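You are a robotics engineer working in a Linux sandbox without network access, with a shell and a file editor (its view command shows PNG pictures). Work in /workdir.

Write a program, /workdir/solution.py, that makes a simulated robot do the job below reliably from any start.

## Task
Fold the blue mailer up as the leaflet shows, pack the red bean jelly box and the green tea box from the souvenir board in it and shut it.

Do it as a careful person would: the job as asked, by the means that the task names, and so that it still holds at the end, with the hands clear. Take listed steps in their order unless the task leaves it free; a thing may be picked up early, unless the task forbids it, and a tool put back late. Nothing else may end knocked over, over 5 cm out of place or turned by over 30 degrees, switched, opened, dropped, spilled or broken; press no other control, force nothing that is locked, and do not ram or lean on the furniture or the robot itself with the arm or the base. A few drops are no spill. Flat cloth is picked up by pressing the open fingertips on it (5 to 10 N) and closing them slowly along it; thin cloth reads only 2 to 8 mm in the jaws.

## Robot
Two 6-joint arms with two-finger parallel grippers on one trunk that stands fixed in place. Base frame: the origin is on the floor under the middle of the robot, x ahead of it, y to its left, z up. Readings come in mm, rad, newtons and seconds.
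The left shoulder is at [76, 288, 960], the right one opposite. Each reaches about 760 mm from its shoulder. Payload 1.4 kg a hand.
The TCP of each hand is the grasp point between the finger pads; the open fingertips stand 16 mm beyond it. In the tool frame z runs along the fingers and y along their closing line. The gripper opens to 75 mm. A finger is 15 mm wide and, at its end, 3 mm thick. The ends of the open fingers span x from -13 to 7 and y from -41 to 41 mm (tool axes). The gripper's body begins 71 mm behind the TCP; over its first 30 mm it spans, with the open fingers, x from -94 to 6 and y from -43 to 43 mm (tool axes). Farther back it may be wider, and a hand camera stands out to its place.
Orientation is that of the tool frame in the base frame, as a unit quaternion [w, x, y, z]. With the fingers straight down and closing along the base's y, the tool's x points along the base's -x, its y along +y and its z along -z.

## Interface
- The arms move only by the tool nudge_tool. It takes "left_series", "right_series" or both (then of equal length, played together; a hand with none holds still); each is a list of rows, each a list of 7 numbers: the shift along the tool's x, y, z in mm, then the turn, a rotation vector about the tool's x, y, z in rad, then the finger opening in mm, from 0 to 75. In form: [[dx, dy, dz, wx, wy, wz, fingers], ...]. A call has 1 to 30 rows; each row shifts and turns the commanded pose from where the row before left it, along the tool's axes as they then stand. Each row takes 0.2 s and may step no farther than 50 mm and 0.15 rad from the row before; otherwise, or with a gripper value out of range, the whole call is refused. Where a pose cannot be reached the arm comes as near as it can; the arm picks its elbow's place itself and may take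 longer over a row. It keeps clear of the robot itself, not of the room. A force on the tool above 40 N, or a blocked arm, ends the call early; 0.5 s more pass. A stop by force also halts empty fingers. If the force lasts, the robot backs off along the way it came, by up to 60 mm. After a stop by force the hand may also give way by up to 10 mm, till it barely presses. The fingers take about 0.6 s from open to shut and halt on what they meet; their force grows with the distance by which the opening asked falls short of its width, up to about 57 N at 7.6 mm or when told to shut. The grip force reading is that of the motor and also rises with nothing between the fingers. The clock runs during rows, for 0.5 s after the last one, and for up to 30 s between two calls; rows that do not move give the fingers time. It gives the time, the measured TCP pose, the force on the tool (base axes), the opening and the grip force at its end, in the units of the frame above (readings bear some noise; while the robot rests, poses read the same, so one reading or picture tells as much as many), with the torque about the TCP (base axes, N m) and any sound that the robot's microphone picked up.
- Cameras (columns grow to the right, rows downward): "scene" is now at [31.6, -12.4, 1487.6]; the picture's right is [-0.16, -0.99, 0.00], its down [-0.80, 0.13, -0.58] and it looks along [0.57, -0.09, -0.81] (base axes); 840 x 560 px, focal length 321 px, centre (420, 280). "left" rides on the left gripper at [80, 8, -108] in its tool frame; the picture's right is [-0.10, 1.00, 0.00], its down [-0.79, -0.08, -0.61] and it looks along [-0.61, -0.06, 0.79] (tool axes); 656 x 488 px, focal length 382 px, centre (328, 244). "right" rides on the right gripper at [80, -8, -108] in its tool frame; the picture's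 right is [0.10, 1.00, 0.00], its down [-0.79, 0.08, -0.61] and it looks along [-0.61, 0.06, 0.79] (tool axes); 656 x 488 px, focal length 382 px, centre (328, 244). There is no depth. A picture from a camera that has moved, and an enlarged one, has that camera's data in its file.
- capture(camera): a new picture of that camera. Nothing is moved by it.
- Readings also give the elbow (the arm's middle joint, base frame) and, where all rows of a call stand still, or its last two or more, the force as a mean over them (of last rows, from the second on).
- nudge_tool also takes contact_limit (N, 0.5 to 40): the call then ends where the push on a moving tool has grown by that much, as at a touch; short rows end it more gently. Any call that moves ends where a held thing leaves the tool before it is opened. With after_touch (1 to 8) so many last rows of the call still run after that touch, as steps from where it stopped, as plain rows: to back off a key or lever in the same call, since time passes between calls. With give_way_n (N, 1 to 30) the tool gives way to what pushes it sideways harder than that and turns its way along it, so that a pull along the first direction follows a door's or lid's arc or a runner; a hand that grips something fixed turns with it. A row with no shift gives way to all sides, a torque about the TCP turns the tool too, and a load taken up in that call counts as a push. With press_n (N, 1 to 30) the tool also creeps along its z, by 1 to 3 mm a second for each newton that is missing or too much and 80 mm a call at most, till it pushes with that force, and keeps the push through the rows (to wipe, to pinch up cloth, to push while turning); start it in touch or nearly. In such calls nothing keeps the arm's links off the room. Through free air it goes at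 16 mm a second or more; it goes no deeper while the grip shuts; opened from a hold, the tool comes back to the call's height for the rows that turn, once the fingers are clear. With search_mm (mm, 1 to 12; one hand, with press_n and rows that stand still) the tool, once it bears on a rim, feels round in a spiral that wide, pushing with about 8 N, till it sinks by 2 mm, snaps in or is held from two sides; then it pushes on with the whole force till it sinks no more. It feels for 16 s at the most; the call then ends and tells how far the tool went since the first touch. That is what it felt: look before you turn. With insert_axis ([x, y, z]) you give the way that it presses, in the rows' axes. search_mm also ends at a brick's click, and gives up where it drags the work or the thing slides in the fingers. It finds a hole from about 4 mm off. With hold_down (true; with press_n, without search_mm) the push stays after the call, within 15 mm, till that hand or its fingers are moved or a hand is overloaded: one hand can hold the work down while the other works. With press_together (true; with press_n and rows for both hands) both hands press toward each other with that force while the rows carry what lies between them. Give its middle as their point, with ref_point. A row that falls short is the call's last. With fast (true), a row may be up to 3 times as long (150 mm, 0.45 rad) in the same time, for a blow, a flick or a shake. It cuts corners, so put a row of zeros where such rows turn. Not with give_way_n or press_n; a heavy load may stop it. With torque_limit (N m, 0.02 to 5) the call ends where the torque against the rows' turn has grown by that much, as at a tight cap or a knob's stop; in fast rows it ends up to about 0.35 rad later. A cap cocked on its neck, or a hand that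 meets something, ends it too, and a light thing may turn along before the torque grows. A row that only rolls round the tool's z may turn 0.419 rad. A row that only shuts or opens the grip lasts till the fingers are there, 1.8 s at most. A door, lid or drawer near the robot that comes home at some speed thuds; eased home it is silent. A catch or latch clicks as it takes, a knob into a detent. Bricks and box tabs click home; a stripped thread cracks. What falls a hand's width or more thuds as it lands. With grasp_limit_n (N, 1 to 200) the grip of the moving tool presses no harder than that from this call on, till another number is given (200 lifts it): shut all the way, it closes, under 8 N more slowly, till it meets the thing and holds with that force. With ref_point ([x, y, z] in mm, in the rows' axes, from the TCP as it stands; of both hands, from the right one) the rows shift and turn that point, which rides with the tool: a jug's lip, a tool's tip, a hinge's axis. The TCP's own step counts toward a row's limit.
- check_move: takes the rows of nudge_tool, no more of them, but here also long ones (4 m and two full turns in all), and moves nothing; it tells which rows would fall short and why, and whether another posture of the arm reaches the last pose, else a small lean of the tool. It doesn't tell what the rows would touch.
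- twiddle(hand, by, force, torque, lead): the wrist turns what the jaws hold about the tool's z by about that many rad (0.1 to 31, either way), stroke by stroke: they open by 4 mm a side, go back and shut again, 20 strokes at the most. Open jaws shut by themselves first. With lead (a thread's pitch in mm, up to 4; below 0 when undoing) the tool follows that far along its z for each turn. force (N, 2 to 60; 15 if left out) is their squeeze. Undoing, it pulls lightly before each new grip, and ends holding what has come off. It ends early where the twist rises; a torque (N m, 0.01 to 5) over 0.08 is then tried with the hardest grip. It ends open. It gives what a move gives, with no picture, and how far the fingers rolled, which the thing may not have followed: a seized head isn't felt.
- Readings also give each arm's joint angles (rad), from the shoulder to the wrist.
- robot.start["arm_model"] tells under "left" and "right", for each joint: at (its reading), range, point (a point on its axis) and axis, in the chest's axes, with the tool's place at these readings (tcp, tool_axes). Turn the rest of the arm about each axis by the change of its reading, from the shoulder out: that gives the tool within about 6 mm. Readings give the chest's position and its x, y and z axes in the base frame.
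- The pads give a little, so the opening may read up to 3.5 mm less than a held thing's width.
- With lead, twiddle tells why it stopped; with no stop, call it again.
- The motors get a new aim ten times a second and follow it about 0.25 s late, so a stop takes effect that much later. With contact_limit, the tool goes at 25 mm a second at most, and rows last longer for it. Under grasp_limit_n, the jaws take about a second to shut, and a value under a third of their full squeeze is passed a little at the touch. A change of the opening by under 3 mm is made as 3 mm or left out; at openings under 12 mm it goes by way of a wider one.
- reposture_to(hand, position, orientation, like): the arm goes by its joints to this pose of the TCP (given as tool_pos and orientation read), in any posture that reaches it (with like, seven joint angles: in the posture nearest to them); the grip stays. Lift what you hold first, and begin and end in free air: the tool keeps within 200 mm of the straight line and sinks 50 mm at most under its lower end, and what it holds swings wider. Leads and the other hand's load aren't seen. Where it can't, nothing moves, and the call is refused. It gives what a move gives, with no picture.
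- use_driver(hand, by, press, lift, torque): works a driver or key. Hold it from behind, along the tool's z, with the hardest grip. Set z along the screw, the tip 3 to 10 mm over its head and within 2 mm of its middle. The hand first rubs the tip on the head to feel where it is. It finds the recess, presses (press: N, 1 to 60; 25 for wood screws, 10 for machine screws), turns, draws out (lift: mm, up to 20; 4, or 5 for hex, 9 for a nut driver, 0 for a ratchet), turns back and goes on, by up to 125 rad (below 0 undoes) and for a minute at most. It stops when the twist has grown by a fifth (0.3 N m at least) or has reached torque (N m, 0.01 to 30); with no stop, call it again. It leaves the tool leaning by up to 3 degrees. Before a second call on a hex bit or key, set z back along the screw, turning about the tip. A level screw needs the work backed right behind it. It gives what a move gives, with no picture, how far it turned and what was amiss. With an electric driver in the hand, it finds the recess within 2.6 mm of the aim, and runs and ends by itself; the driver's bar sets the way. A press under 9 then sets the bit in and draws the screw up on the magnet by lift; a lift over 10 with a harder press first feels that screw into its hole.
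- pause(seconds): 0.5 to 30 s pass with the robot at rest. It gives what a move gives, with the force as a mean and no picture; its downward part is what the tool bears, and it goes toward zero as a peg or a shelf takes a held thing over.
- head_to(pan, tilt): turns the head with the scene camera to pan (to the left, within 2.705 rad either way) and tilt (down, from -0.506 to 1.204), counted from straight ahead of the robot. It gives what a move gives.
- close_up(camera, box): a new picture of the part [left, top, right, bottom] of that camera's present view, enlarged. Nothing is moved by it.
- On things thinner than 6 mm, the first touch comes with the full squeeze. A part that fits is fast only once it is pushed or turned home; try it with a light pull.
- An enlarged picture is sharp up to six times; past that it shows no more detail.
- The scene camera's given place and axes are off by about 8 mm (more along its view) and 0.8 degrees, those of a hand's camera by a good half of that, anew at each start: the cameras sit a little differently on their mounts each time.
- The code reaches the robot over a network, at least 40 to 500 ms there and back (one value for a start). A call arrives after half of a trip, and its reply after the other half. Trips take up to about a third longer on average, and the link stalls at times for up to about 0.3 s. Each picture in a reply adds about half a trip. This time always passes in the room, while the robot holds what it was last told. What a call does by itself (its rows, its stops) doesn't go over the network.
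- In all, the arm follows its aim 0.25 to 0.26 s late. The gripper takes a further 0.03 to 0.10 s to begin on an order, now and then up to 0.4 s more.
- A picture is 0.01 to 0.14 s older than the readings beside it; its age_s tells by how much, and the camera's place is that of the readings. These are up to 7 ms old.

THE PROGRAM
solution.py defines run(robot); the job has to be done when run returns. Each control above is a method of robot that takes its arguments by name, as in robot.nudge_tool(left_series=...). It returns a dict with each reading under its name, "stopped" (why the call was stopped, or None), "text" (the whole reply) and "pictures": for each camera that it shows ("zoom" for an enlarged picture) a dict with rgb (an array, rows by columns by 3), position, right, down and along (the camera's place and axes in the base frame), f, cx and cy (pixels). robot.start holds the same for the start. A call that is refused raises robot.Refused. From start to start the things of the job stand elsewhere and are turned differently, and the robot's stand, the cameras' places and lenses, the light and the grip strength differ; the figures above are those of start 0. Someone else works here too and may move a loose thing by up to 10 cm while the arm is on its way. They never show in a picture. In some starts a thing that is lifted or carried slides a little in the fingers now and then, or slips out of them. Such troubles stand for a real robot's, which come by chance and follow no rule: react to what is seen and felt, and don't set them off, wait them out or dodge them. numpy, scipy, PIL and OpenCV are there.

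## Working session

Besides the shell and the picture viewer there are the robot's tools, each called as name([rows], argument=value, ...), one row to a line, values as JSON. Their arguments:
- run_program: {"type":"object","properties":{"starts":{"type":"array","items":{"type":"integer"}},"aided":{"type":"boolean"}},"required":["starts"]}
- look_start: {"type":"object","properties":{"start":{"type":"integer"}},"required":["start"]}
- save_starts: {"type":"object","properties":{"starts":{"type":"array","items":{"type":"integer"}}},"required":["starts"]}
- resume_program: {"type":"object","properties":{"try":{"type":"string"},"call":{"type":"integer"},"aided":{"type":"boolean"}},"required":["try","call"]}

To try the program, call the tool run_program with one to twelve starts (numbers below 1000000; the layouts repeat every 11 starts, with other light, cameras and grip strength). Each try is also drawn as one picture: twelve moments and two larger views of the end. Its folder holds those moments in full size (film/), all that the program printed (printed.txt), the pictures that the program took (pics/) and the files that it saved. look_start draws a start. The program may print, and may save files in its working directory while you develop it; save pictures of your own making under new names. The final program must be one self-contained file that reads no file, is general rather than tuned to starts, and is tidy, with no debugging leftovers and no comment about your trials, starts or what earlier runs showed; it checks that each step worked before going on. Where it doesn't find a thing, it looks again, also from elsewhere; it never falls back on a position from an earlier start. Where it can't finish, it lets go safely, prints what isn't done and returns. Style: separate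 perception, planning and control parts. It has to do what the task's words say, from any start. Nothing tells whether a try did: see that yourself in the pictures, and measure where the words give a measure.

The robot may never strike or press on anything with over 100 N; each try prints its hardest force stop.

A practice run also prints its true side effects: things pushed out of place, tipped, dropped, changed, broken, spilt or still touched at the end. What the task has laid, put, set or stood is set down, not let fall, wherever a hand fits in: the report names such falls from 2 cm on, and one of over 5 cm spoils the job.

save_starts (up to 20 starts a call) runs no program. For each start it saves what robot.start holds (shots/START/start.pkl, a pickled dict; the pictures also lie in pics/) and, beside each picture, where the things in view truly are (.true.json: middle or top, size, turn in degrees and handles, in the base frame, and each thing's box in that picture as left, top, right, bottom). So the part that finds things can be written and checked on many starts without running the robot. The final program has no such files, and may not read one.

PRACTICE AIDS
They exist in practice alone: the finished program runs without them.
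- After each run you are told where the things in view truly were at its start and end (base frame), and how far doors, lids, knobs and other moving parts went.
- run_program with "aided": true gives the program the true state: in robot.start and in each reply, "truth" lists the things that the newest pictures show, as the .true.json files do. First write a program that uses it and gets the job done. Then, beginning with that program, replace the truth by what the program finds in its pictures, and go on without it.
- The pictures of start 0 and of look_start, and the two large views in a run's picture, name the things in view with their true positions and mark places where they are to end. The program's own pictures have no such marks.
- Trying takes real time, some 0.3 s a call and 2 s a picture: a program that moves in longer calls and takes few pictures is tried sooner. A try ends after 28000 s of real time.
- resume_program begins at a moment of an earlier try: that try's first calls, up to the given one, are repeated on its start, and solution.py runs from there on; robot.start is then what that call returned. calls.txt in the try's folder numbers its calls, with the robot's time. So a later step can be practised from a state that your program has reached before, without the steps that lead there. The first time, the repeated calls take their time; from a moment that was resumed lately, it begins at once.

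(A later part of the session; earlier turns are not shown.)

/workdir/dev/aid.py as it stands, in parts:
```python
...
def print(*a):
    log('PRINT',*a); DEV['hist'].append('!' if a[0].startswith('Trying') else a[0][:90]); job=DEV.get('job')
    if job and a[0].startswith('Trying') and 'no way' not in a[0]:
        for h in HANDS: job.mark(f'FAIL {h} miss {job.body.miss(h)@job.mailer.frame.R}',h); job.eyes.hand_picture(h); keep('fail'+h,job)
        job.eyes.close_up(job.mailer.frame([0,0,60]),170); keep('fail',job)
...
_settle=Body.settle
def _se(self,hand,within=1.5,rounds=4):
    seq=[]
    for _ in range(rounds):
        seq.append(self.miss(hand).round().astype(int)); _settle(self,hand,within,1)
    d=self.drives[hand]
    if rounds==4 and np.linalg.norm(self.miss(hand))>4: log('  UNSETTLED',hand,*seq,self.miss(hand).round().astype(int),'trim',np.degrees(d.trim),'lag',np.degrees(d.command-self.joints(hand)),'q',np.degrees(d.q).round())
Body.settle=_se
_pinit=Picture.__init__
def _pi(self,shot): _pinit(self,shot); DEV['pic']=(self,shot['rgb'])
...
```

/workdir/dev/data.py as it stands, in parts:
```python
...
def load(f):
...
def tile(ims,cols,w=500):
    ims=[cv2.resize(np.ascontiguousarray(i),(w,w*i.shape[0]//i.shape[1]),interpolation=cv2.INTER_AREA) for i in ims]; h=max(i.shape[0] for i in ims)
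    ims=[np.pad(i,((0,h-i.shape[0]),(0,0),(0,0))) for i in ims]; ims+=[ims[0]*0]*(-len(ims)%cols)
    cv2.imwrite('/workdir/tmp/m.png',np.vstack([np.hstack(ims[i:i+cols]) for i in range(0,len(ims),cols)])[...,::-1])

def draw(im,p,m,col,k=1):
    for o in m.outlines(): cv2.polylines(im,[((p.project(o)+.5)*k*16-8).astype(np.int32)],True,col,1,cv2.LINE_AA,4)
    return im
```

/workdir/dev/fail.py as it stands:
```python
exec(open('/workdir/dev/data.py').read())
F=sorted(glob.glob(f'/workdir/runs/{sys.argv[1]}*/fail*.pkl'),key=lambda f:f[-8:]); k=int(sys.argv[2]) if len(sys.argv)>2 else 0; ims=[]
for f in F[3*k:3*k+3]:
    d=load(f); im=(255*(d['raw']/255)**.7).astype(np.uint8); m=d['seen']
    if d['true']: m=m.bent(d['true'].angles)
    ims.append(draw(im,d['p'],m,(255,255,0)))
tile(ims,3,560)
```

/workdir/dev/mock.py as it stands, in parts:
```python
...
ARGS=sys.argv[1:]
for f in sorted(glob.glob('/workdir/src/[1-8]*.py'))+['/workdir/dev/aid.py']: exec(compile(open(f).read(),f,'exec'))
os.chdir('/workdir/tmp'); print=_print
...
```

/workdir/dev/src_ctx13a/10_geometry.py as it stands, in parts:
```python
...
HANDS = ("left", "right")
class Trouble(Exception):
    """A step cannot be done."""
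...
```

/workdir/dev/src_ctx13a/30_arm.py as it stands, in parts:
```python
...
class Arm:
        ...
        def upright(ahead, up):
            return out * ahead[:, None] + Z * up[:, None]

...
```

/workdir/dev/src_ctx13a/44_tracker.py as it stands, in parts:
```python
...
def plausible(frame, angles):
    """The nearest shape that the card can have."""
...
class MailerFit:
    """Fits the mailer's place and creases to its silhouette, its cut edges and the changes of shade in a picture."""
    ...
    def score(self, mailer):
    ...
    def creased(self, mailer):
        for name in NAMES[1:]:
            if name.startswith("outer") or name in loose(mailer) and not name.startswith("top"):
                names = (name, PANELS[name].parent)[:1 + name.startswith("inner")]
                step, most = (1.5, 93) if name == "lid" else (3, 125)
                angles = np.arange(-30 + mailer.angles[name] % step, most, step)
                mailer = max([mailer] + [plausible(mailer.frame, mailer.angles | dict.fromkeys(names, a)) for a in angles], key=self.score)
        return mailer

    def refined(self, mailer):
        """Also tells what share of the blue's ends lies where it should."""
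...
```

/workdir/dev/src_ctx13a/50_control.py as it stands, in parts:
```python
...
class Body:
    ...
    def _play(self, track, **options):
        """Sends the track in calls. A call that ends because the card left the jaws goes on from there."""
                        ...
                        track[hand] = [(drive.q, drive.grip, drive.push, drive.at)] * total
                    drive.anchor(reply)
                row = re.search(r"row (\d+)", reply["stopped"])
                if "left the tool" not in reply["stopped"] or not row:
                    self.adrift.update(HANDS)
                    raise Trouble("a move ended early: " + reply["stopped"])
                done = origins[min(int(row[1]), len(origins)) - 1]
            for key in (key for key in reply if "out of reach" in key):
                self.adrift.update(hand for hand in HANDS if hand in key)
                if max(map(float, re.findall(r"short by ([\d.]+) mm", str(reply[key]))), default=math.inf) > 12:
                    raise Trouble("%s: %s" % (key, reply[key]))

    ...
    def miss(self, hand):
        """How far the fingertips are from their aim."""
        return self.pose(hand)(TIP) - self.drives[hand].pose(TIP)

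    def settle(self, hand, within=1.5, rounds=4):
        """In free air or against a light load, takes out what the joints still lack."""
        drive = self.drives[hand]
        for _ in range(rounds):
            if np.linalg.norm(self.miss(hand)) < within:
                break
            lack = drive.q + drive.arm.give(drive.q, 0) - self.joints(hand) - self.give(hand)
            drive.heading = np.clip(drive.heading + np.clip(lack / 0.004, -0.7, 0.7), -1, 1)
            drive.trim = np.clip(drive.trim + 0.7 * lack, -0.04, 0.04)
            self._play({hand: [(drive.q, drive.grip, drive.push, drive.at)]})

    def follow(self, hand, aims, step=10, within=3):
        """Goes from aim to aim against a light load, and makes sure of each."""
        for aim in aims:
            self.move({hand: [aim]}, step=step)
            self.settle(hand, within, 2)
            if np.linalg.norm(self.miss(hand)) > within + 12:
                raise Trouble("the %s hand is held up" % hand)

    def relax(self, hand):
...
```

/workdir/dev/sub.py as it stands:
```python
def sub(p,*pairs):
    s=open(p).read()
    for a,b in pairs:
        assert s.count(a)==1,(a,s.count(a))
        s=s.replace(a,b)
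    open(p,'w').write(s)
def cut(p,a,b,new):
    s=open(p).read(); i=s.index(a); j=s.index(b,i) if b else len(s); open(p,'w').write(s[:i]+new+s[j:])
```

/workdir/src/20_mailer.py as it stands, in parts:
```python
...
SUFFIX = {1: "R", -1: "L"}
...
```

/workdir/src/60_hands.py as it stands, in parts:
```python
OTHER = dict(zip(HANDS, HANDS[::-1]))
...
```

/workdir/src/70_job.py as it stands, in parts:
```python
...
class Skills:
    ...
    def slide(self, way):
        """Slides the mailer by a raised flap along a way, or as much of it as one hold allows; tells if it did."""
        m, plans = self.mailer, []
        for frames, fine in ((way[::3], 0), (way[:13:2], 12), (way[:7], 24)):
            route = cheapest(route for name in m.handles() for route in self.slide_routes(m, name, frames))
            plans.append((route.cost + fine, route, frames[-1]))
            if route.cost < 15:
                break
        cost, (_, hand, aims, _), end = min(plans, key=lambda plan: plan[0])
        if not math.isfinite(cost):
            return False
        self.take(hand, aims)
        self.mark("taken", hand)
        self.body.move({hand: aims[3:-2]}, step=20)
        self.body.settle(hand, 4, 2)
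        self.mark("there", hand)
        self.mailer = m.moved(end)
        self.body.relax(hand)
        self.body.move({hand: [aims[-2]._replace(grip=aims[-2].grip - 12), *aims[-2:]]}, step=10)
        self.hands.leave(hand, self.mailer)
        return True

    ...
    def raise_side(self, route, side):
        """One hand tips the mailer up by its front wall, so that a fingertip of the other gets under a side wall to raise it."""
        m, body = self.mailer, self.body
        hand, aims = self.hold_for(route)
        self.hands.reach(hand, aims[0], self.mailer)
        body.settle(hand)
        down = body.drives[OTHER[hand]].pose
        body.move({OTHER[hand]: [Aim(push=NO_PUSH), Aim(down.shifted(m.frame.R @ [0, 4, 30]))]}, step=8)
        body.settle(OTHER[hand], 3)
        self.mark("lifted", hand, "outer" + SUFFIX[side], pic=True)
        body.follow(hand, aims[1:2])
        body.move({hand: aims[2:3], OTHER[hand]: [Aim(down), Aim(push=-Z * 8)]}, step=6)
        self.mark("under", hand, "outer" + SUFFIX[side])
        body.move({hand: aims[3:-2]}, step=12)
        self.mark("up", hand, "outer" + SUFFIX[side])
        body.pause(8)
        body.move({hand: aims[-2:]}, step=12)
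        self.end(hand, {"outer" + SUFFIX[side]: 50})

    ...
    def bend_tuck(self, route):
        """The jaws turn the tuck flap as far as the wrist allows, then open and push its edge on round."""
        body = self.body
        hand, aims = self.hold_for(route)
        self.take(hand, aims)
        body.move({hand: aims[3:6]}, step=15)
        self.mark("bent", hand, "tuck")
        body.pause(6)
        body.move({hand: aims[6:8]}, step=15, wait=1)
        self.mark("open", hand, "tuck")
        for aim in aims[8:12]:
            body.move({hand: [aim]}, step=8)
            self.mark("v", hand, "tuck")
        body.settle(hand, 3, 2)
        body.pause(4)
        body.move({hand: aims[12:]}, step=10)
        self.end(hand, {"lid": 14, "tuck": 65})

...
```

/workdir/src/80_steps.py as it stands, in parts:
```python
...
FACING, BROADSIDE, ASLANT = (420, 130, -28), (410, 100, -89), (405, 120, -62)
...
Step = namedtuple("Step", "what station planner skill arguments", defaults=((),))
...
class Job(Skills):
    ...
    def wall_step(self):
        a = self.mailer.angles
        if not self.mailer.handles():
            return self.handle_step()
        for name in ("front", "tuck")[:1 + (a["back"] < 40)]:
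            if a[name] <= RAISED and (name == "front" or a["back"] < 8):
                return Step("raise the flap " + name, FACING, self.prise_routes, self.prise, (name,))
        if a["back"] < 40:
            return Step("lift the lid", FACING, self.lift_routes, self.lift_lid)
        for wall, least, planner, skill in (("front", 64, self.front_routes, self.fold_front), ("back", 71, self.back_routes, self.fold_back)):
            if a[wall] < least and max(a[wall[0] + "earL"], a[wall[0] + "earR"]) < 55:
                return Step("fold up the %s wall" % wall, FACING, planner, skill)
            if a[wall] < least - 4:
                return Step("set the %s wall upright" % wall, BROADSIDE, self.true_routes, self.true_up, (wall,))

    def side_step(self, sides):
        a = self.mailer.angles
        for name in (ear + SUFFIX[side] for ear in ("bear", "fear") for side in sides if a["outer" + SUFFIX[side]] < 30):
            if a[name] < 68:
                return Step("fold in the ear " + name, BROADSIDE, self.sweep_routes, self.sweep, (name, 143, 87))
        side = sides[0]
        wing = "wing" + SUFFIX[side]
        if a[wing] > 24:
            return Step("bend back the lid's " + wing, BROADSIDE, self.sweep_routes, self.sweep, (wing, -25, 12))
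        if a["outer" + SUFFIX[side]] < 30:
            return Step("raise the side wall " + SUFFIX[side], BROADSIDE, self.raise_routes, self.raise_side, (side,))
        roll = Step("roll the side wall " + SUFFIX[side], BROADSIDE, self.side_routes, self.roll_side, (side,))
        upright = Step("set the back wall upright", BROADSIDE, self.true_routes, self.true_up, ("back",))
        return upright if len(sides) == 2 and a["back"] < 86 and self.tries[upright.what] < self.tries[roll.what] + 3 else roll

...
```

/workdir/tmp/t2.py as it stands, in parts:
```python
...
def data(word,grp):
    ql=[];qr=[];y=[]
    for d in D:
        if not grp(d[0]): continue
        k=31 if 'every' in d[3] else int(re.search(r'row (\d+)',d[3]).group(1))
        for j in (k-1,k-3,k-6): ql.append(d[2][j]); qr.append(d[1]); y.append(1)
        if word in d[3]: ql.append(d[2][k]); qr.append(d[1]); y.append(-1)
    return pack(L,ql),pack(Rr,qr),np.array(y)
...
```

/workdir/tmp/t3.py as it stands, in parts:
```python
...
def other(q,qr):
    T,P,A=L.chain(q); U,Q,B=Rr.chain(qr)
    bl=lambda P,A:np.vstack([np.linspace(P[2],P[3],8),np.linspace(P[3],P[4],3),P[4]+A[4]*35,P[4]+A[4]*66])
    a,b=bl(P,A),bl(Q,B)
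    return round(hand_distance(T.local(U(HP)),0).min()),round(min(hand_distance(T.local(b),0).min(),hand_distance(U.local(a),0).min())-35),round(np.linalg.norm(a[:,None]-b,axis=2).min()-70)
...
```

```bash
cd /workdir; cat dev/trk.py | head -30; cat dev/show.py | head -20; cat dev/data.py; ls runs/086_start50/look_08*
```

```text
exec(open('/workdir/dev/data.py').read())
from multiprocessing import Pool
def one(a):
    f,prev=a; d=load(f); t=time.process_time(); T=d['true']
    likely=[d['guess']]
    if prev: e=pickle.load(open(prev,'rb')); e=e.get('seen') or e['true']; likely.append(Mailer(Frame([*e[0][:2],d['guess'].frame.p[2]],e[1]),e[2]))
    fit=MailerFit(d['p'],likely); m,share=fit.best(); T=T.moved(Frame([*T.frame.p[:2],m.frame.p[2]],T.frame.R))
    e=np.r_[T.frame.local(m.frame.p)[:2],np.degrees(to_rotvec(m.frame.R@T.frame.R.T)[2]),[m.angles[n]-T.angles[n] for n in NAMES[1:]]]
    return dict(f=f,e=e,share=share,t=time.process_time()-t,last=d['last'],m=(m.frame.p,m.frame.R,m.angles),true=T.angles,gain=fit.score(m)-fit.score(fit.refined(T)[0]),fresh=d['fresh'])
if __name__=='__main__':
    F=files(sys.argv[1]); A=[(f,p if os.path.dirname(p)==os.path.dirname(f) else None) for f,p in zip(F,['']+F)][::int(sys.argv[2]) if len(sys.argv)>2 else 1]
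    with Pool(2) as P: R=P.map(one,A,1)
    pickle.dump(R,open('/workdir/tmp/trk.pkl','wb')); N=['x','y','yaw']+NAMES[1:]; E=np.array([r['e'] for r in R])
    print(len(R),'t',np.mean([r['t'] for r in R]),'share',np.percentile([r['share'] for r in R],[0,5,50])*100)
    print(' '.join(f'{n}:{np.median(e):.1f}/{np.percentile(abs(e),90):.1f}' for n,e in zip(N,E.T)))
    lim=np.array([2.5,2.5,1]+[15 if n[:3] in('top','inn') else 6 for n in N[3:]]); k=0
    for i,r in enumerate(R):
        if (abs(r['e'])>lim).any():
            k+=1
            if k<=30: print(i,r['f'].split('runs/')[1][:-4].replace('start','').replace('look_',''),*r['last'],f"sh{r['share']:.2f} g{r['gain']:.0f}",' '.join(f"{n}{'' if n in r['fresh'] or n in N[:3] else '?'}={r['true'].get(n,0):.0f}{e:+.0f}" for n,e,l in zip(N,r['e'],lim) if abs(e)>l))
    print('bad',k)
exec(open('/workdir/dev/data.py').read())
R=pickle.load(open('/workdir/tmp/trk.pkl','rb')); ims=[]
for i in map(int,sys.argv[1:]):
    r=R[i]; d=load(r['f']); m=Mailer(Frame(*r['m'][:2]),r['m'][2]); T=d['true']; T=T.moved(Frame([*T.frame.p[:2],m.frame.p[2]],T.frame.R)); fit=MailerFit(d['p'],[T])
    im=cv2.resize((255*(d['raw']/255)**.7).astype(np.uint8),None,fx=2,fy=2,interpolation=cv2.INTER_CUBIC)
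    for mm,cols in ((m,((255,0,0),(255,0,255))),(T,((0,255,0),(255,255,255)))):
        b=fit.borders(mm,EDGES)
        for uv,e in zip(b.uv,b.ends): cv2.circle(im,tuple(((uv+.5)*32-8).astype(int).tolist()),20,cols[0 if e else 1],-1,cv2.LINE_AA,4)
    lo=np.maximum(b.uv.min(0)*2-20,0).astype(int); hi=(b.uv.max(0)*2+20).astype(int); ims.append(im[lo[1]:hi[1],lo[0]:hi[0]])
tile(ims,min(2,len(ims)),750)
exec(open('/workdir/dev/off.py').read())
import json,os,sys
def load(f):
    d=pickle.load(open(f,'rb')); c=d['pic']; D=os.path.dirname(f); kind='scene' if 'wide_' in f else d.get('cam','zoom')
    if 'png' in c: d['raw']=cv2.imdecode(c['png'],1)
    else:
        if kind=='zoom':
            k=sum(1 for l in open(D+'/calls.txt') if 'close_up' in l and int(l.split()[0])<=d['n'])
            j=sorted(glob.glob(f'{D}/pics/*_zoom.json'),key=lambda j:int(os.path.basename(j).split('_')[0]))[k-1]
            assert abs(json.load(open(j))['f']-c['f'])<.01
        else:
            k=sum(1 for l in open(D+'/calls.txt') if 'close_up' in l and int(l.split()[0])<=d['n'])
            z=sorted(int(os.path.basename(j).split('_')[0]) for j in glob.glob(f'{D}/pics/*_zoom.json'))[k-1]; j=f'{D}/pics/{z+1:03d}_scene.json'
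        d['raw']=cv2.imread(j[:-4]+'png')[...,::-1].copy()
    p=Picture(dict(rgb=d['raw'],right=c['R'][:,0],down=c['R'][:,1],along=c['R'][:,2],position=c['p'],f=c['f'],cx=c['centre'][0]+.5,cy=c['centre'][1]+.5)); p.hidden=cv2.imdecode(c['hidden'],0)
    d['p']=p; d['file']=f
    for k in('true','guess','seen'):
        if d.get(k): d[k]=Mailer(Frame(d[k][0],d[k][1]),d[k][2])
    return d
def files(run='081',kind='look'): return sorted(glob.glob(f'/workdir/runs/{run}*/{kind}_*.pkl'))
def tile(ims,cols,w=500):
    ims=[cv2.resize(np.ascontiguousarray(i),(w,w*i.shape[0]//i.shape[1]),interpolation=cv2.INTER_AREA) for i in ims]; h=max(i.shape[0] for i in ims)
    ims=[np.pad(i,((0,h-i.shape[0]),(0,0),(0,0))) for i in ims]; ims+=[ims[0]*0]*(-len(ims)%cols)
    cv2.imwrite('/workdir/tmp/m.png',np.vstack([np.hstack(ims[i:i+cols]) for i in range(0,len(ims),cols)])[...,::-1])

def draw(im,p,m,col,k=1):
    for o in m.outlines(): cv2.polylines(im,[((p.project(o)+.5)*k*16-8).astype(np.int32)],True,col,1,cv2.LINE_AA,4)
    return im
runs/086_start50/look_0806.pkl
runs/086_start50/look_0838.pkl
runs/086_start50/look_0868.pkl
runs/086_start50/look_0899.pkl
```

```bash
cd /workdir; cat > /tmp/c6.py <<'E'
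exec(open('/workdir/dev/data.py').read())
d=load('runs/086_start50/look_0806.pkl'); fit=MailerFit(d['p'],[d['guess']])
a=draw(d['raw'].copy(),d['p'],d['seen'],(255,0,0)); c=np.dstack([((fit.maps[...,0]+1)*127).clip(0,255).astype(np.uint8)]*3)
tile([d['raw'],draw(c,d['p'],d['seen'],(255,0,0))],2,620)
print(fit.score(d['seen']),fit.score(fit.refined(plausible(d['seen'].frame,d['true'].angles))[0]))
E
OMP_NUM_THREADS=1 python /tmp/c6.py
```

```text
25871.29603027157 25406.6794611164
```

View /workdir/tmp/m.png

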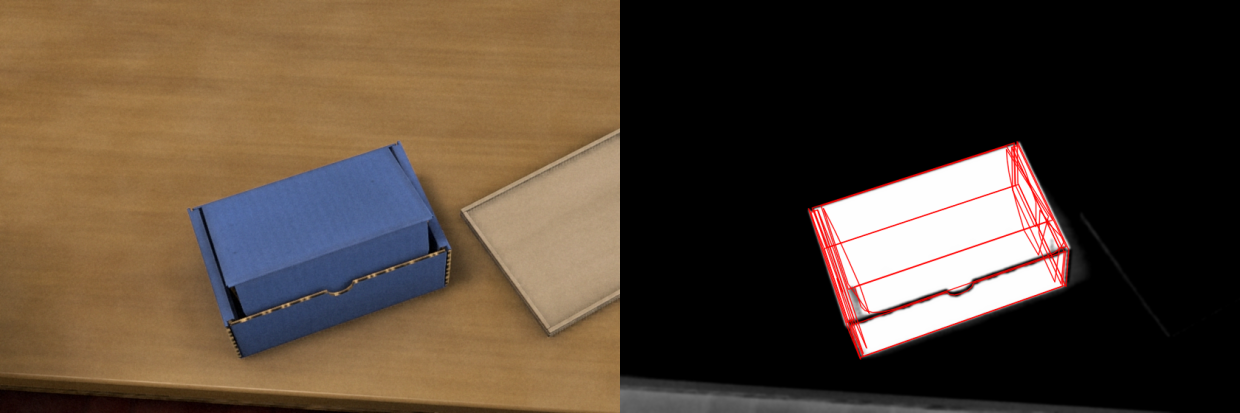

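```bash
cd /workdir; for d in runs/085_* runs/086_*; do awk -v s=${d#runs/0} '/^STEP/{st=$2" "$5" "$6; n=0} /SHORT|STOP.*force|REFUSED/{ if(n++<2) print s, st, "|", $0}' $d/log.txt; done | sed -E 's/hand out of reach, approached as far as the arm can//; s/the arm would//; s/_start/-/' | cut -c1-170 | grep -v "86-50 bend"; echo; grep -h UNSETTLED runs/086_*/log.txt | sed -E 's/.*\] (\[[^]]*\]) trim.*/\1/' | tr -d '[]' | awk '{printf "%.0f ", sqrt($1*$1+$2*$2+$3*$3)}'
```

```text
85-35 lift left 4.8 |   SHORT 129 left  row 24 (row 24:  meet the other arm; short by 3.0 mm and 0.0 rad)
85-37 lift left 6.8 |   SHORT 129 left  row 23 (row 23:  meet the other arm; short by 6.0 mm and 0.017 rad)
85-41 lift left 6.8 |   SHORT 149 left  row 24 (row 24:  meet the other arm; short by 5.0 mm and 0.0 rad)
86-44 lift left 6.9 |   SHORT 123 left  row 24 (row 24:  meet the other arm; short by 7.0 mm and 0.017 rad)
86-44 roll wall R: |   STOP 490 stopped in row 2 (left hand): the force on the tool passed its limit at 40 N (the readings
86-46 fold ear fearR: |   SHORT 334 right  row 21 (row 21:  meet the robot's body; short by 4.0 mm and 0.0 rad)
86-46 fold ear fearR: |   SHORT 336 right  row 1 (row 1:  meet the robot's body; short by 4.0 mm and 0.017 rad)
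86-48 lift left 4.7 |   SHORT 129 left  row 24 (row 24:  meet the other arm; short by 7.0 mm and 0.017 rad)
86-50 lift left 6.7 |   STOP 141 stopped in row 3 (right hand): the force on the tool passed its limit at 73 N (the reading
86-51 raise front: left |   STOP 113 stopped in row 4 (left hand): the force on the tool passed its limit at 40 N (the readings
86-51 raise wall R: |   SHORT 518 right  row 20 (row 20:  meet the robot's body; short by 5.0 mm and 0.017 rad)

5 4 5 6 5 5 4 5 5 5 5 5 7 5 5 6 5 5 4 6 7 4 6 4 5 29 118 5 5 9 4 4 4 6 6 4 5 4 4 5 5 5 6 5 
```

```bash
cd /workdir; grep -A9 "STEP lift the lid: left 6.7" runs/086_start50/log.txt | cut -c1-200; sed -n '132,142p' runs/086_start50/calls.txt | tr '\n' ';'; echo; grep -A8 "STEP lift the lid: left 6.9" runs/086_start44/log.txt | cut -c1-100; grep -B8 -A4 "STOP 490" runs/086_start44/log.txt | cut -c1-140; python dev/fail.py 086_start50 0
```

```text
STEP lift the lid: left 6.7 6.7 #130 t=230
  drift [426.3 208.  751.4]
  STOP 141 stopped in row 3 (right hand): the force on the tool passed its limit at 73 N (the reading
PRINT Trying to lift the lid: a move ended early: stopped in row 3 (right hand): the force on the tool passed its limit at 73 N (the readings are from after the stop); the commanded pose is now the me
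  FAIL left miss [0. 0. 0.] #141 [  6 258  40] g3/21 F13,1 front=34 gw=-144 gx=496 gy=-149 gz=764 rw=-144 rx=443 ry=-77 rz=765 tuck=63 x=424 y=206 yaw=-14
  FAIL right miss [0. 0. 0.] #143 [-57 -31   9] g0/0 F1,13 
SAW #159 0.97 tuck=29 y=189 
STEP lift the lid: left 5.4 5.4 #159 t=271
  drift [424.4 185.6 751.4]
  taken #170 [  5 258  31] g2/50 F8,18
132 240.0 s nudge_tool;133 240.7 s nudge_tool;134 241.5 s nudge_tool;135 242.2 s nudge_tool;136 244.1 s nudge_tool;137 246.7 s nudge_tool;138 248.3 s nudge_tool;139 249.7 s nudge_tool;140 250.9 s nudge_tool;141 252.0 s nudge_tool;142 252.0 s capture;
STEP lift the lid: left 6.9 6.9 #111 t=189
  drift [475.4 133.  744.6]
  taken #121 [-32 249  48] g2/57 F8,16
  half #122 [-33 167 204] g2/57 F6,18
  SHORT 123 left hand out of reach, approached as far as the arm can row 24 (row 24: the arm would m
  up #123 [-34 -84 178] g2/57 F8,14
  held #125 [-34 -81 177] g2/57 F7,15
SAW #133 0.95 back=71 tuck=7 y=138 
STEP fold up the front wall: left 14.6 14.6 #133 t=249
  r #479 [135 -21 118] g20/0 F5,14
  r #480 [100 -21 117] g45/0 F11,15
  r #482 [ 82 -20  98] g62/0 F8,14
  r #483 [ 71 -20  74] g72/0 F7,14
  r #484 [ 72 -18  45] g69/0 F3,14
  r #486 [ 71 -19  30] g61/1 F3,14
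  r #488 [ 78 -20  20] g49/1 F4,14
  r #489 [ 81 -20  14] g35/1 F9,14
  STOP 490 stopped in row 2 (left hand): the force on the tool passed its limit at 40 N (the readings
PRINT Trying to roll the side wall R: a move ended early: stopped in row 2 (left hand): the force on the tool passed its limit at 40 N (the 
  FAIL left miss [0. 0. 0.] #490 [-89 -22  69] g0/0 F1,1 bearL=90 bearR=90 fearL=90 fearR=90 front=88 gw=-116 gx=579 gy=-303 gz=759 innerL=9
  FAIL right miss [0. 0. 0.] #492 [ 86 -20  17] g11/6 F1,1 
SAW #507 0.79 bearR=90 innerR=96 outerR=90 topR=83 y=116 
```

View /workdir/tmp/m.png

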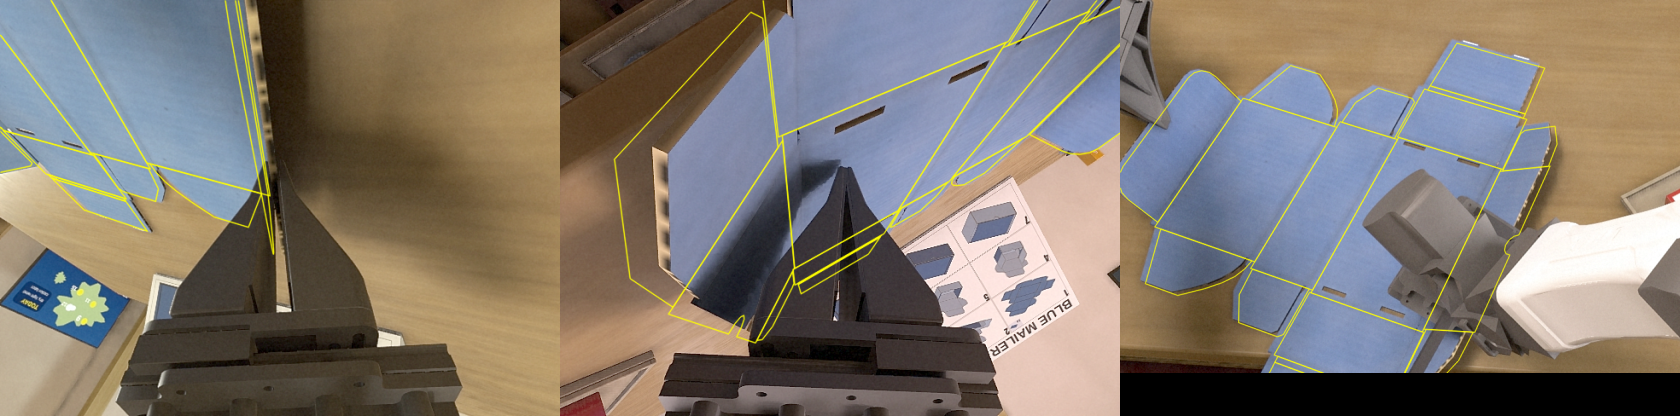

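```bash
cd /workdir; for d in runs/0[4-8]*; do [ -f $d/log.txt ] && awk -v s=${d#runs/0} '/^STEP/{st=$2" "$4" "$5" "$6" "$7} /STOP.*force/{print s, st, "|", prev, "|", $0} {prev=$1" "$2}' $d/log.txt; done | sed -E 's/the force on the tool passed its limit//; s/\(the read.*//; s/stopped in//; s/_start/-/' | cut -c1-150 | tail -30; grep -h -i -E "force.*limit" runs/0[0-7]*/printed.txt 2>/dev/null | grep -o -E "at [0-9]+ N" | sort | uniq -c | sort -k3 -n | tail -12 | tr '\n' ' '
```

```text
81-9 roll side wall R: right | r #631 |   STOP 634  row 1 (right hand):  at 40 N 
83-22 roll side wall R: right | r #571 |   STOP 572  row 2 (left hand):  at 40 N 
83-25 roll side wall L: left | SOUND 479 |   STOP 479  row 8 (left hand):  at 40 N 
83-26 raise flap front: right 2.0 | STEP raise |   STOP 68  row 8 (right hand):  at 44 N 
83-26 raise flap front: right 2.1 | STEP raise |   STOP 88  row 8 (right hand):  at 47 N 
83-26 raise flap front: right 5.4 | STEP raise |   STOP 108  row 9 (right hand):  at 45 N 
83-26 raise flap front: right 6.7 | STEP raise |   STOP 128  row 7 (right hand):  at 44 N 
83-26 raise flap front: right 2.3 | STEP raise |   STOP 148  row 8 (right hand):  at 42 N 
86-44 roll side wall R: right | r #489 |   STOP 490  row 2 (left hand):  at 40 N 
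86-50 lift lid: left 6.7 6.7 | drift [426.3 |   STOP 141  row 3 (right hand):  at 73 N 
86-51 raise flap front: left 0.0 | grip #112 |   STOP 113  row 4 (left hand):  at 40 N 
      3 at 40 N       1 at 44 N       1 at 48 N       1 at 49 N       1 at 50 N 
```

```bash
cd /workdir; python - <<'E'
exec(open('/workdir/dev/sub.py').read())
sub('src/44_tracker.py',("""                angles = np.arange(-30 + mailer.angles[name] % step, most, step)
""","""                least = 36 if name == "tuck" and all(other.angles[name] > 50 for other in self.likely) else -30
                angles = np.arange(least + mailer.angles[name] % step, most, step)
"""))
sub('src/50_control.py',
("""                self.adrift.update(hand for hand in HANDS if hand in key)
                if max(map(float, re.findall(r"short by ([\\d.]+) mm", str(reply[key]))), default=math.inf) > 12:
""","""                short = [hand for hand in HANDS if hand in key]
                self.adrift.update(short)
                lack = max(map(float, re.findall(r"short by ([\\d.]+) mm", str(reply[key]))), default=math.inf)
                if lack > 12 or any(np.linalg.norm(self.miss(hand)) > 30 for hand in short):
"""),
("""    def settle(self, hand, within=1.5, rounds=4):
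""","""    def settle(self, hand, within=1.5, rounds=4, most=14):
"""),
("""            self._play({hand: [(drive.q, drive.grip, drive.push, drive.at)]})

    def follow""","""            self._play({hand: [(drive.q, drive.grip, drive.push, drive.at)]})
        if np.linalg.norm(self.miss(hand)) > most:
            raise Trouble("the %s hand is held up" % hand)

    def follow"""),
("""            self.settle(hand, within, 2)
            if np.linalg.norm(self.miss(hand)) > within + 12:
                raise Trouble("the %s hand is held up" % hand)
""","""            self.settle(hand, within, 2, within + 12)
"""))
sub('src/70_job.py',("self.body.settle(hand, 4, 2)","self.body.settle(hand, 4, 2, math.inf)"),("body.settle(OTHER[hand], 3)","body.settle(OTHER[hand], 3, 4, 25)"),("body.settle(hand, 3, 2)","body.settle(hand, 3, 2, 25)"))
sub('src/80_steps.py',
("""            if a[wall] < least - 4:
                return Step("set the %s wall upright" % wall, BROADSIDE, self.true_routes, self.true_up, (wall,))
""","""            upright = Step("set the %s wall upright" % wall, BROADSIDE, self.true_routes, self.true_up, (wall,))
            if a[wall] < least - 4 - 8 * self.tries[upright.what]:
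                return upright
"""),
("""        side = sides[0]
""","""        side = min(sides, key=lambda side: (a["outer" + SUFFIX[side]] < 30, a["wing" + SUFFIX[side]] > 24))
"""))
cut('dev/aid.py',"def _se(self","    d=self.drives[hand]\n","""def _se(self,hand,within=1.5,rounds=4,most=14):
    seq=[]
    for _ in range(rounds):
        seq.append(self.miss(hand).round().astype(int)); _settle(self,hand,within,1,math.inf)
""")
sub('dev/aid.py',("self.miss(hand))>4: log","self.miss(hand))>7: log"),("Body.settle=_se\n","    _settle(self,hand,within,0,most)\nBody.settle=_se\n"))
E
grep -h -E "^PRINT Trying|ERR" runs/086_*/log.txt | sed -E 's/^SAW.*ERR/ERR/' | cut -c1-110 | sort | uniq -c | sort -rn | head -30; grep -h gripped runs/086_*/log.txt | sed -E 's/.*gripped (\[[^]]*\]).*/\1/' | tr -d '[]' | awk '{printf "%.0f ", sqrt($1*$1+$2*$2+$3*$3)}'
```

```text
      3 ERR wingL+9
      2 PRINT Trying to pack the red bean jelly box: the box is not where it was seen
      2 PRINT Trying to bend the tuck flap: left hand out of reach, approached as far as the arm can: row 1 (row 1: th
      1 PRINT Trying to roll the side wall R: a move ended early: stopped in row 2 (left hand): the force on the tool 
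      1 PRINT Trying to raise the flap front: a move ended early: stopped in row 4 (left hand): the force on the tool 
      1 PRINT Trying to lift the lid: a move ended early: stopped in row 3 (right hand): the force on the tool passed 
      1 PRINT Trying to fold in the ear bearR: the right hand is held up
      1 ERR y+5
      1 ERR y+4
      1 ERR x-99 y-29 yaw-70 tuck+10 bearR+82 outerR+78 topR+87 innerR+87 outerL+24
      1 ERR x-23 y+5 yaw+72 front-10 back+105 fearR+8 bearR-19 outerR+34 fearL+65 bearL-25 outerL+61 wingL-30
      1 ERR wingL-6
      1 ERR tuck-135
      1 ERR tuck-121
      1 ERR lid-9 tuck-127
      1 ERR lid-15 tuck-115
      1 ERR lid-12 tuck-121
      1 ERR lid+17 tuck-12
      1 ERR front-7
1 4 3 2 2 3 2 1 2 2 3 4 3 3 2 4 3 1 5 6 2 2 
```

```bash
cd /workdir && wc -l src/*.py && ls dev && ls runs | tail -15
```

```text
    90 src/10_geometry.py
   153 src/20_mailer.py
   162 src/30_arm.py
   146 src/40_vision.py
    58 src/42_scene.py
    57 src/43_goods.py
   187 src/44_tracker.py
   320 src/45_planning.py
   197 src/50_control.py
    54 src/60_hands.py
   165 src/65_eyes.py
   621 src/70_job.py
   219 src/80_steps.py
  2429 total
aid.py
cal.py
cal1.py
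cal2.py
cal3.py
cal_0.pkl
cal_1.pkl
cal_10.pkl
calx.py
ck.py
data.py
dbg.py
draw.py
e1.py
e10.py
e11.py
e12.py
e13.py
e14.py
e15.py
e16.py
e17.py
e18.py
e19.py
e2.py
e20.py
e21.py
e22.py
e23.py
e24.py
e25.py
e26.py
e27.py
e28.py
e29.py
e3.py
e30.py
e31.py
e32.py
e33.py
e34.py
e35.py
e4.py
e40.py
e41.py
e42.py
e43.py
e44.py
e5.py
e6.py
e7.py
e8.py
e9.py
fail.py
fr1.py
gds.py
geo.py
job_ctx5.py
job_ctx7a.py
job_ctx7b.py
job_ctx7c.py
job_ctx8a.py
job_ctx9a.py
job_ctx9b.py
kp.py
last.sh
lg.py
lib0.py
lift_pinch.py
mk.sh
mock.py
mockall.sh
mon.sh
mont.py
off.py
ops.py
show.py
src_ctx10a
src_ctx11a
src_ctx12a
src_ctx13a
sub.py
tail.py
tip1.py
top.py
trk.py
util.py
why.py
085_start41
085_start42
085_start43
086_start44
086_start45
086_start46
086_start47
086_start48
086_start49
086_start50
086_start51
086_start52
086_start53
086_start54
086_start62
```

```bash
cd /workdir && cat dev/mockall.sh dev/mk.sh dev/e44.py dev/tail.py && (time bash dev/mockall.sh) 2>&1 | tail -80
```

```text
cd /workdir; (OMP_NUM_THREADS=1 python dev/mock.py 0 1 2 3 4 5 > /tmp/m0.txt 2>&1 &  OMP_NUM_THREADS=1 python dev/mock.py 6 7 8 9 10 > /tmp/m1.txt 2>&1; wait); cat /tmp/m0.txt /tmp/m1.txt | cut -c1-700
#!/bin/bash
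cd /workdir; cat src/[1-8]*.py dev/aid.py "$@" dev/tail.py > solution.py; python -m py_compile solution.py
TRIES=5
DEV['marks']=False

_run=run
def run(robot):
    try: _run(robot); _print('DONE',end=' ')
    except BaseException as e:
        _print('EXC',repr(e)[:200],[(f.name,f.lineno) for f in traceback.extract_tb(e.__traceback__)][2:])
    _print(' '.join(DEV['hist']),f'cpu {time.process_time():.0f} wall {time.time()-DEV["t0"]:.0f}')
start 0 rai-tuck:linf (465,130,-28|48) lif-lid:l7 fol-bearL:l20 (425,125,-89|49) carry 8 z 121 gap 28 34 0.1s carry 10 z 120 gap 29 34 0.1s ok 380 calls 943s cpu 22
start 1 rai-tuck:linf (420,155,-28|9) fol-bearL:l67 (410,125,-96|22) carry 14 z 119 gap 28 23 0.1s carry 13 z 119 gap 29 31 0.1s tuc-in:l6 ok 373 calls 913s cpu 23
start 2 rai-tuck:linf (420,180,-21|23) fol-bearL:linf (410,175,-96|19) carry 13 z 121 gap 28 32 0.1s pac-box:r8 carry 11 z 124 gap 29 41 0.1s tuc-in:linf (405,120,-62|42) rai-front:linf Trying to tuck the lid in: no way was found to raise the flap front
tuc-in:linf (405,120,-62|42) rai-front:linf Trying to tuck the lid in: no way was found to raise the flap front
tuc-in:linf (405,120,-62|42) rai-front:linf Trying to tuck the lid in: no way was found to raise the flap front
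tuc-in:linf (405,120,-62|42) rai-front:linf Trying to tuck the lid in: no way was found to raise the flap front
tuc-in:linf (405,120,-62|42) rai-front:linf Trying to tuck the lid in: no way was found to raise the flap front
tuc-in:linf Trying to tuck the lid in: no way was found to tuck the lid in
tuc-in:linf Trying to tuck the lid in: no way was found to tuck the lid in
tuc-in:linf Trying to tuck the lid in: no way was found to tuck the lid in
tuc-in:l922 ok 442 calls 1003s cpu 30
start 3 rai-tuck:linf (465,105,-28|78) fol-bearL:l13 (425,100,-96|112) carry 8 z 97 gap 25 27 0.1s carry 8 z 121 gap 29 34 0.0s tuc-in:l7 ok 383 calls 936s cpu 22
start 4 rai-tuck:linf (465,130,-28|-2) lif-lid:l7 fol-bearL:l20 (425,100,-89|95) carry 7 z 122 gap 28 35 0.0s carry 7 z 121 gap 28 30 0.0s ok 378 calls 936s cpu 20
start 5 rai-tuck:linf (420,155,-28|23) fol-bearL:l67 (410,125,-89|17) carry 13 z 120 gap 28 34 0.1s carry 12 z 121 gap 28 35 0.1s ok 377 calls 935s cpu 22
start 6 lif-lid:linf (420,180,-21|28) fol-bearL:linf (395,250,-96|18) rai-R:r7 carry 8 z 120 gap 28 33 0.1s pac-box:linf (405,120,-62|34) carry 7 z 120 gap 29 29 0.0s ok 393 calls 975s cpu 29
start 7 rai-front:linf (435,180,-28|47) lif-lid:l6 fol-bearL:l62 (410,275,-89|30) rol-L:l16 (440,250,-75|29) rai-R:r12 (410,275,-89|29) rol-R:r19 (410,175,-89|47) carry 8 z 122 gap 28 35 0.1s carry 9 z 122 gap 29 36 0.1s ok 419 calls 1008s cpu 25
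start 8 rai-front:linf (480,130,-28|56) lif-lid:l7 fol-bearL:l9 (425,225,-89|60) carry 7 z 119 gap 28 25 0.0s pac-box:linf (450,120,-69|82) carry 7 z 120 gap 28 36 0.0s ok 405 calls 983s cpu 21
start 9 rai-tuck:linf (390,280,-28|22) lif-lid:l7 fol-wall:l8 fol-bearL:linf (365,275,-89|18) rai-L:linf (395,200,-110|29) rai-R:r22 (380,250,-103|30) rol-R:r11 (395,225,-89|49) pac-box:linf (375,170,-69|34) carry 9 z 119 gap 28 33 0.1s pac-box:linf (405,195,-55|33) carry 8 z 119 gap 28 31 0.0s ok 433 calls 1062s cpu 28
start 10 rai-tuck:linf (420,230,-21|5) fol-bearL:linf (410,125,-96|16) carry 13 z 119 gap 26 20 0.1s pac-box:linf (405,195,-62|12) carry 8 z 119 gap 29 27 0.1s ok 382 calls 946s cpu 29

real	2m18.862s
user	4m26.478s
sys	0m2.119s
```

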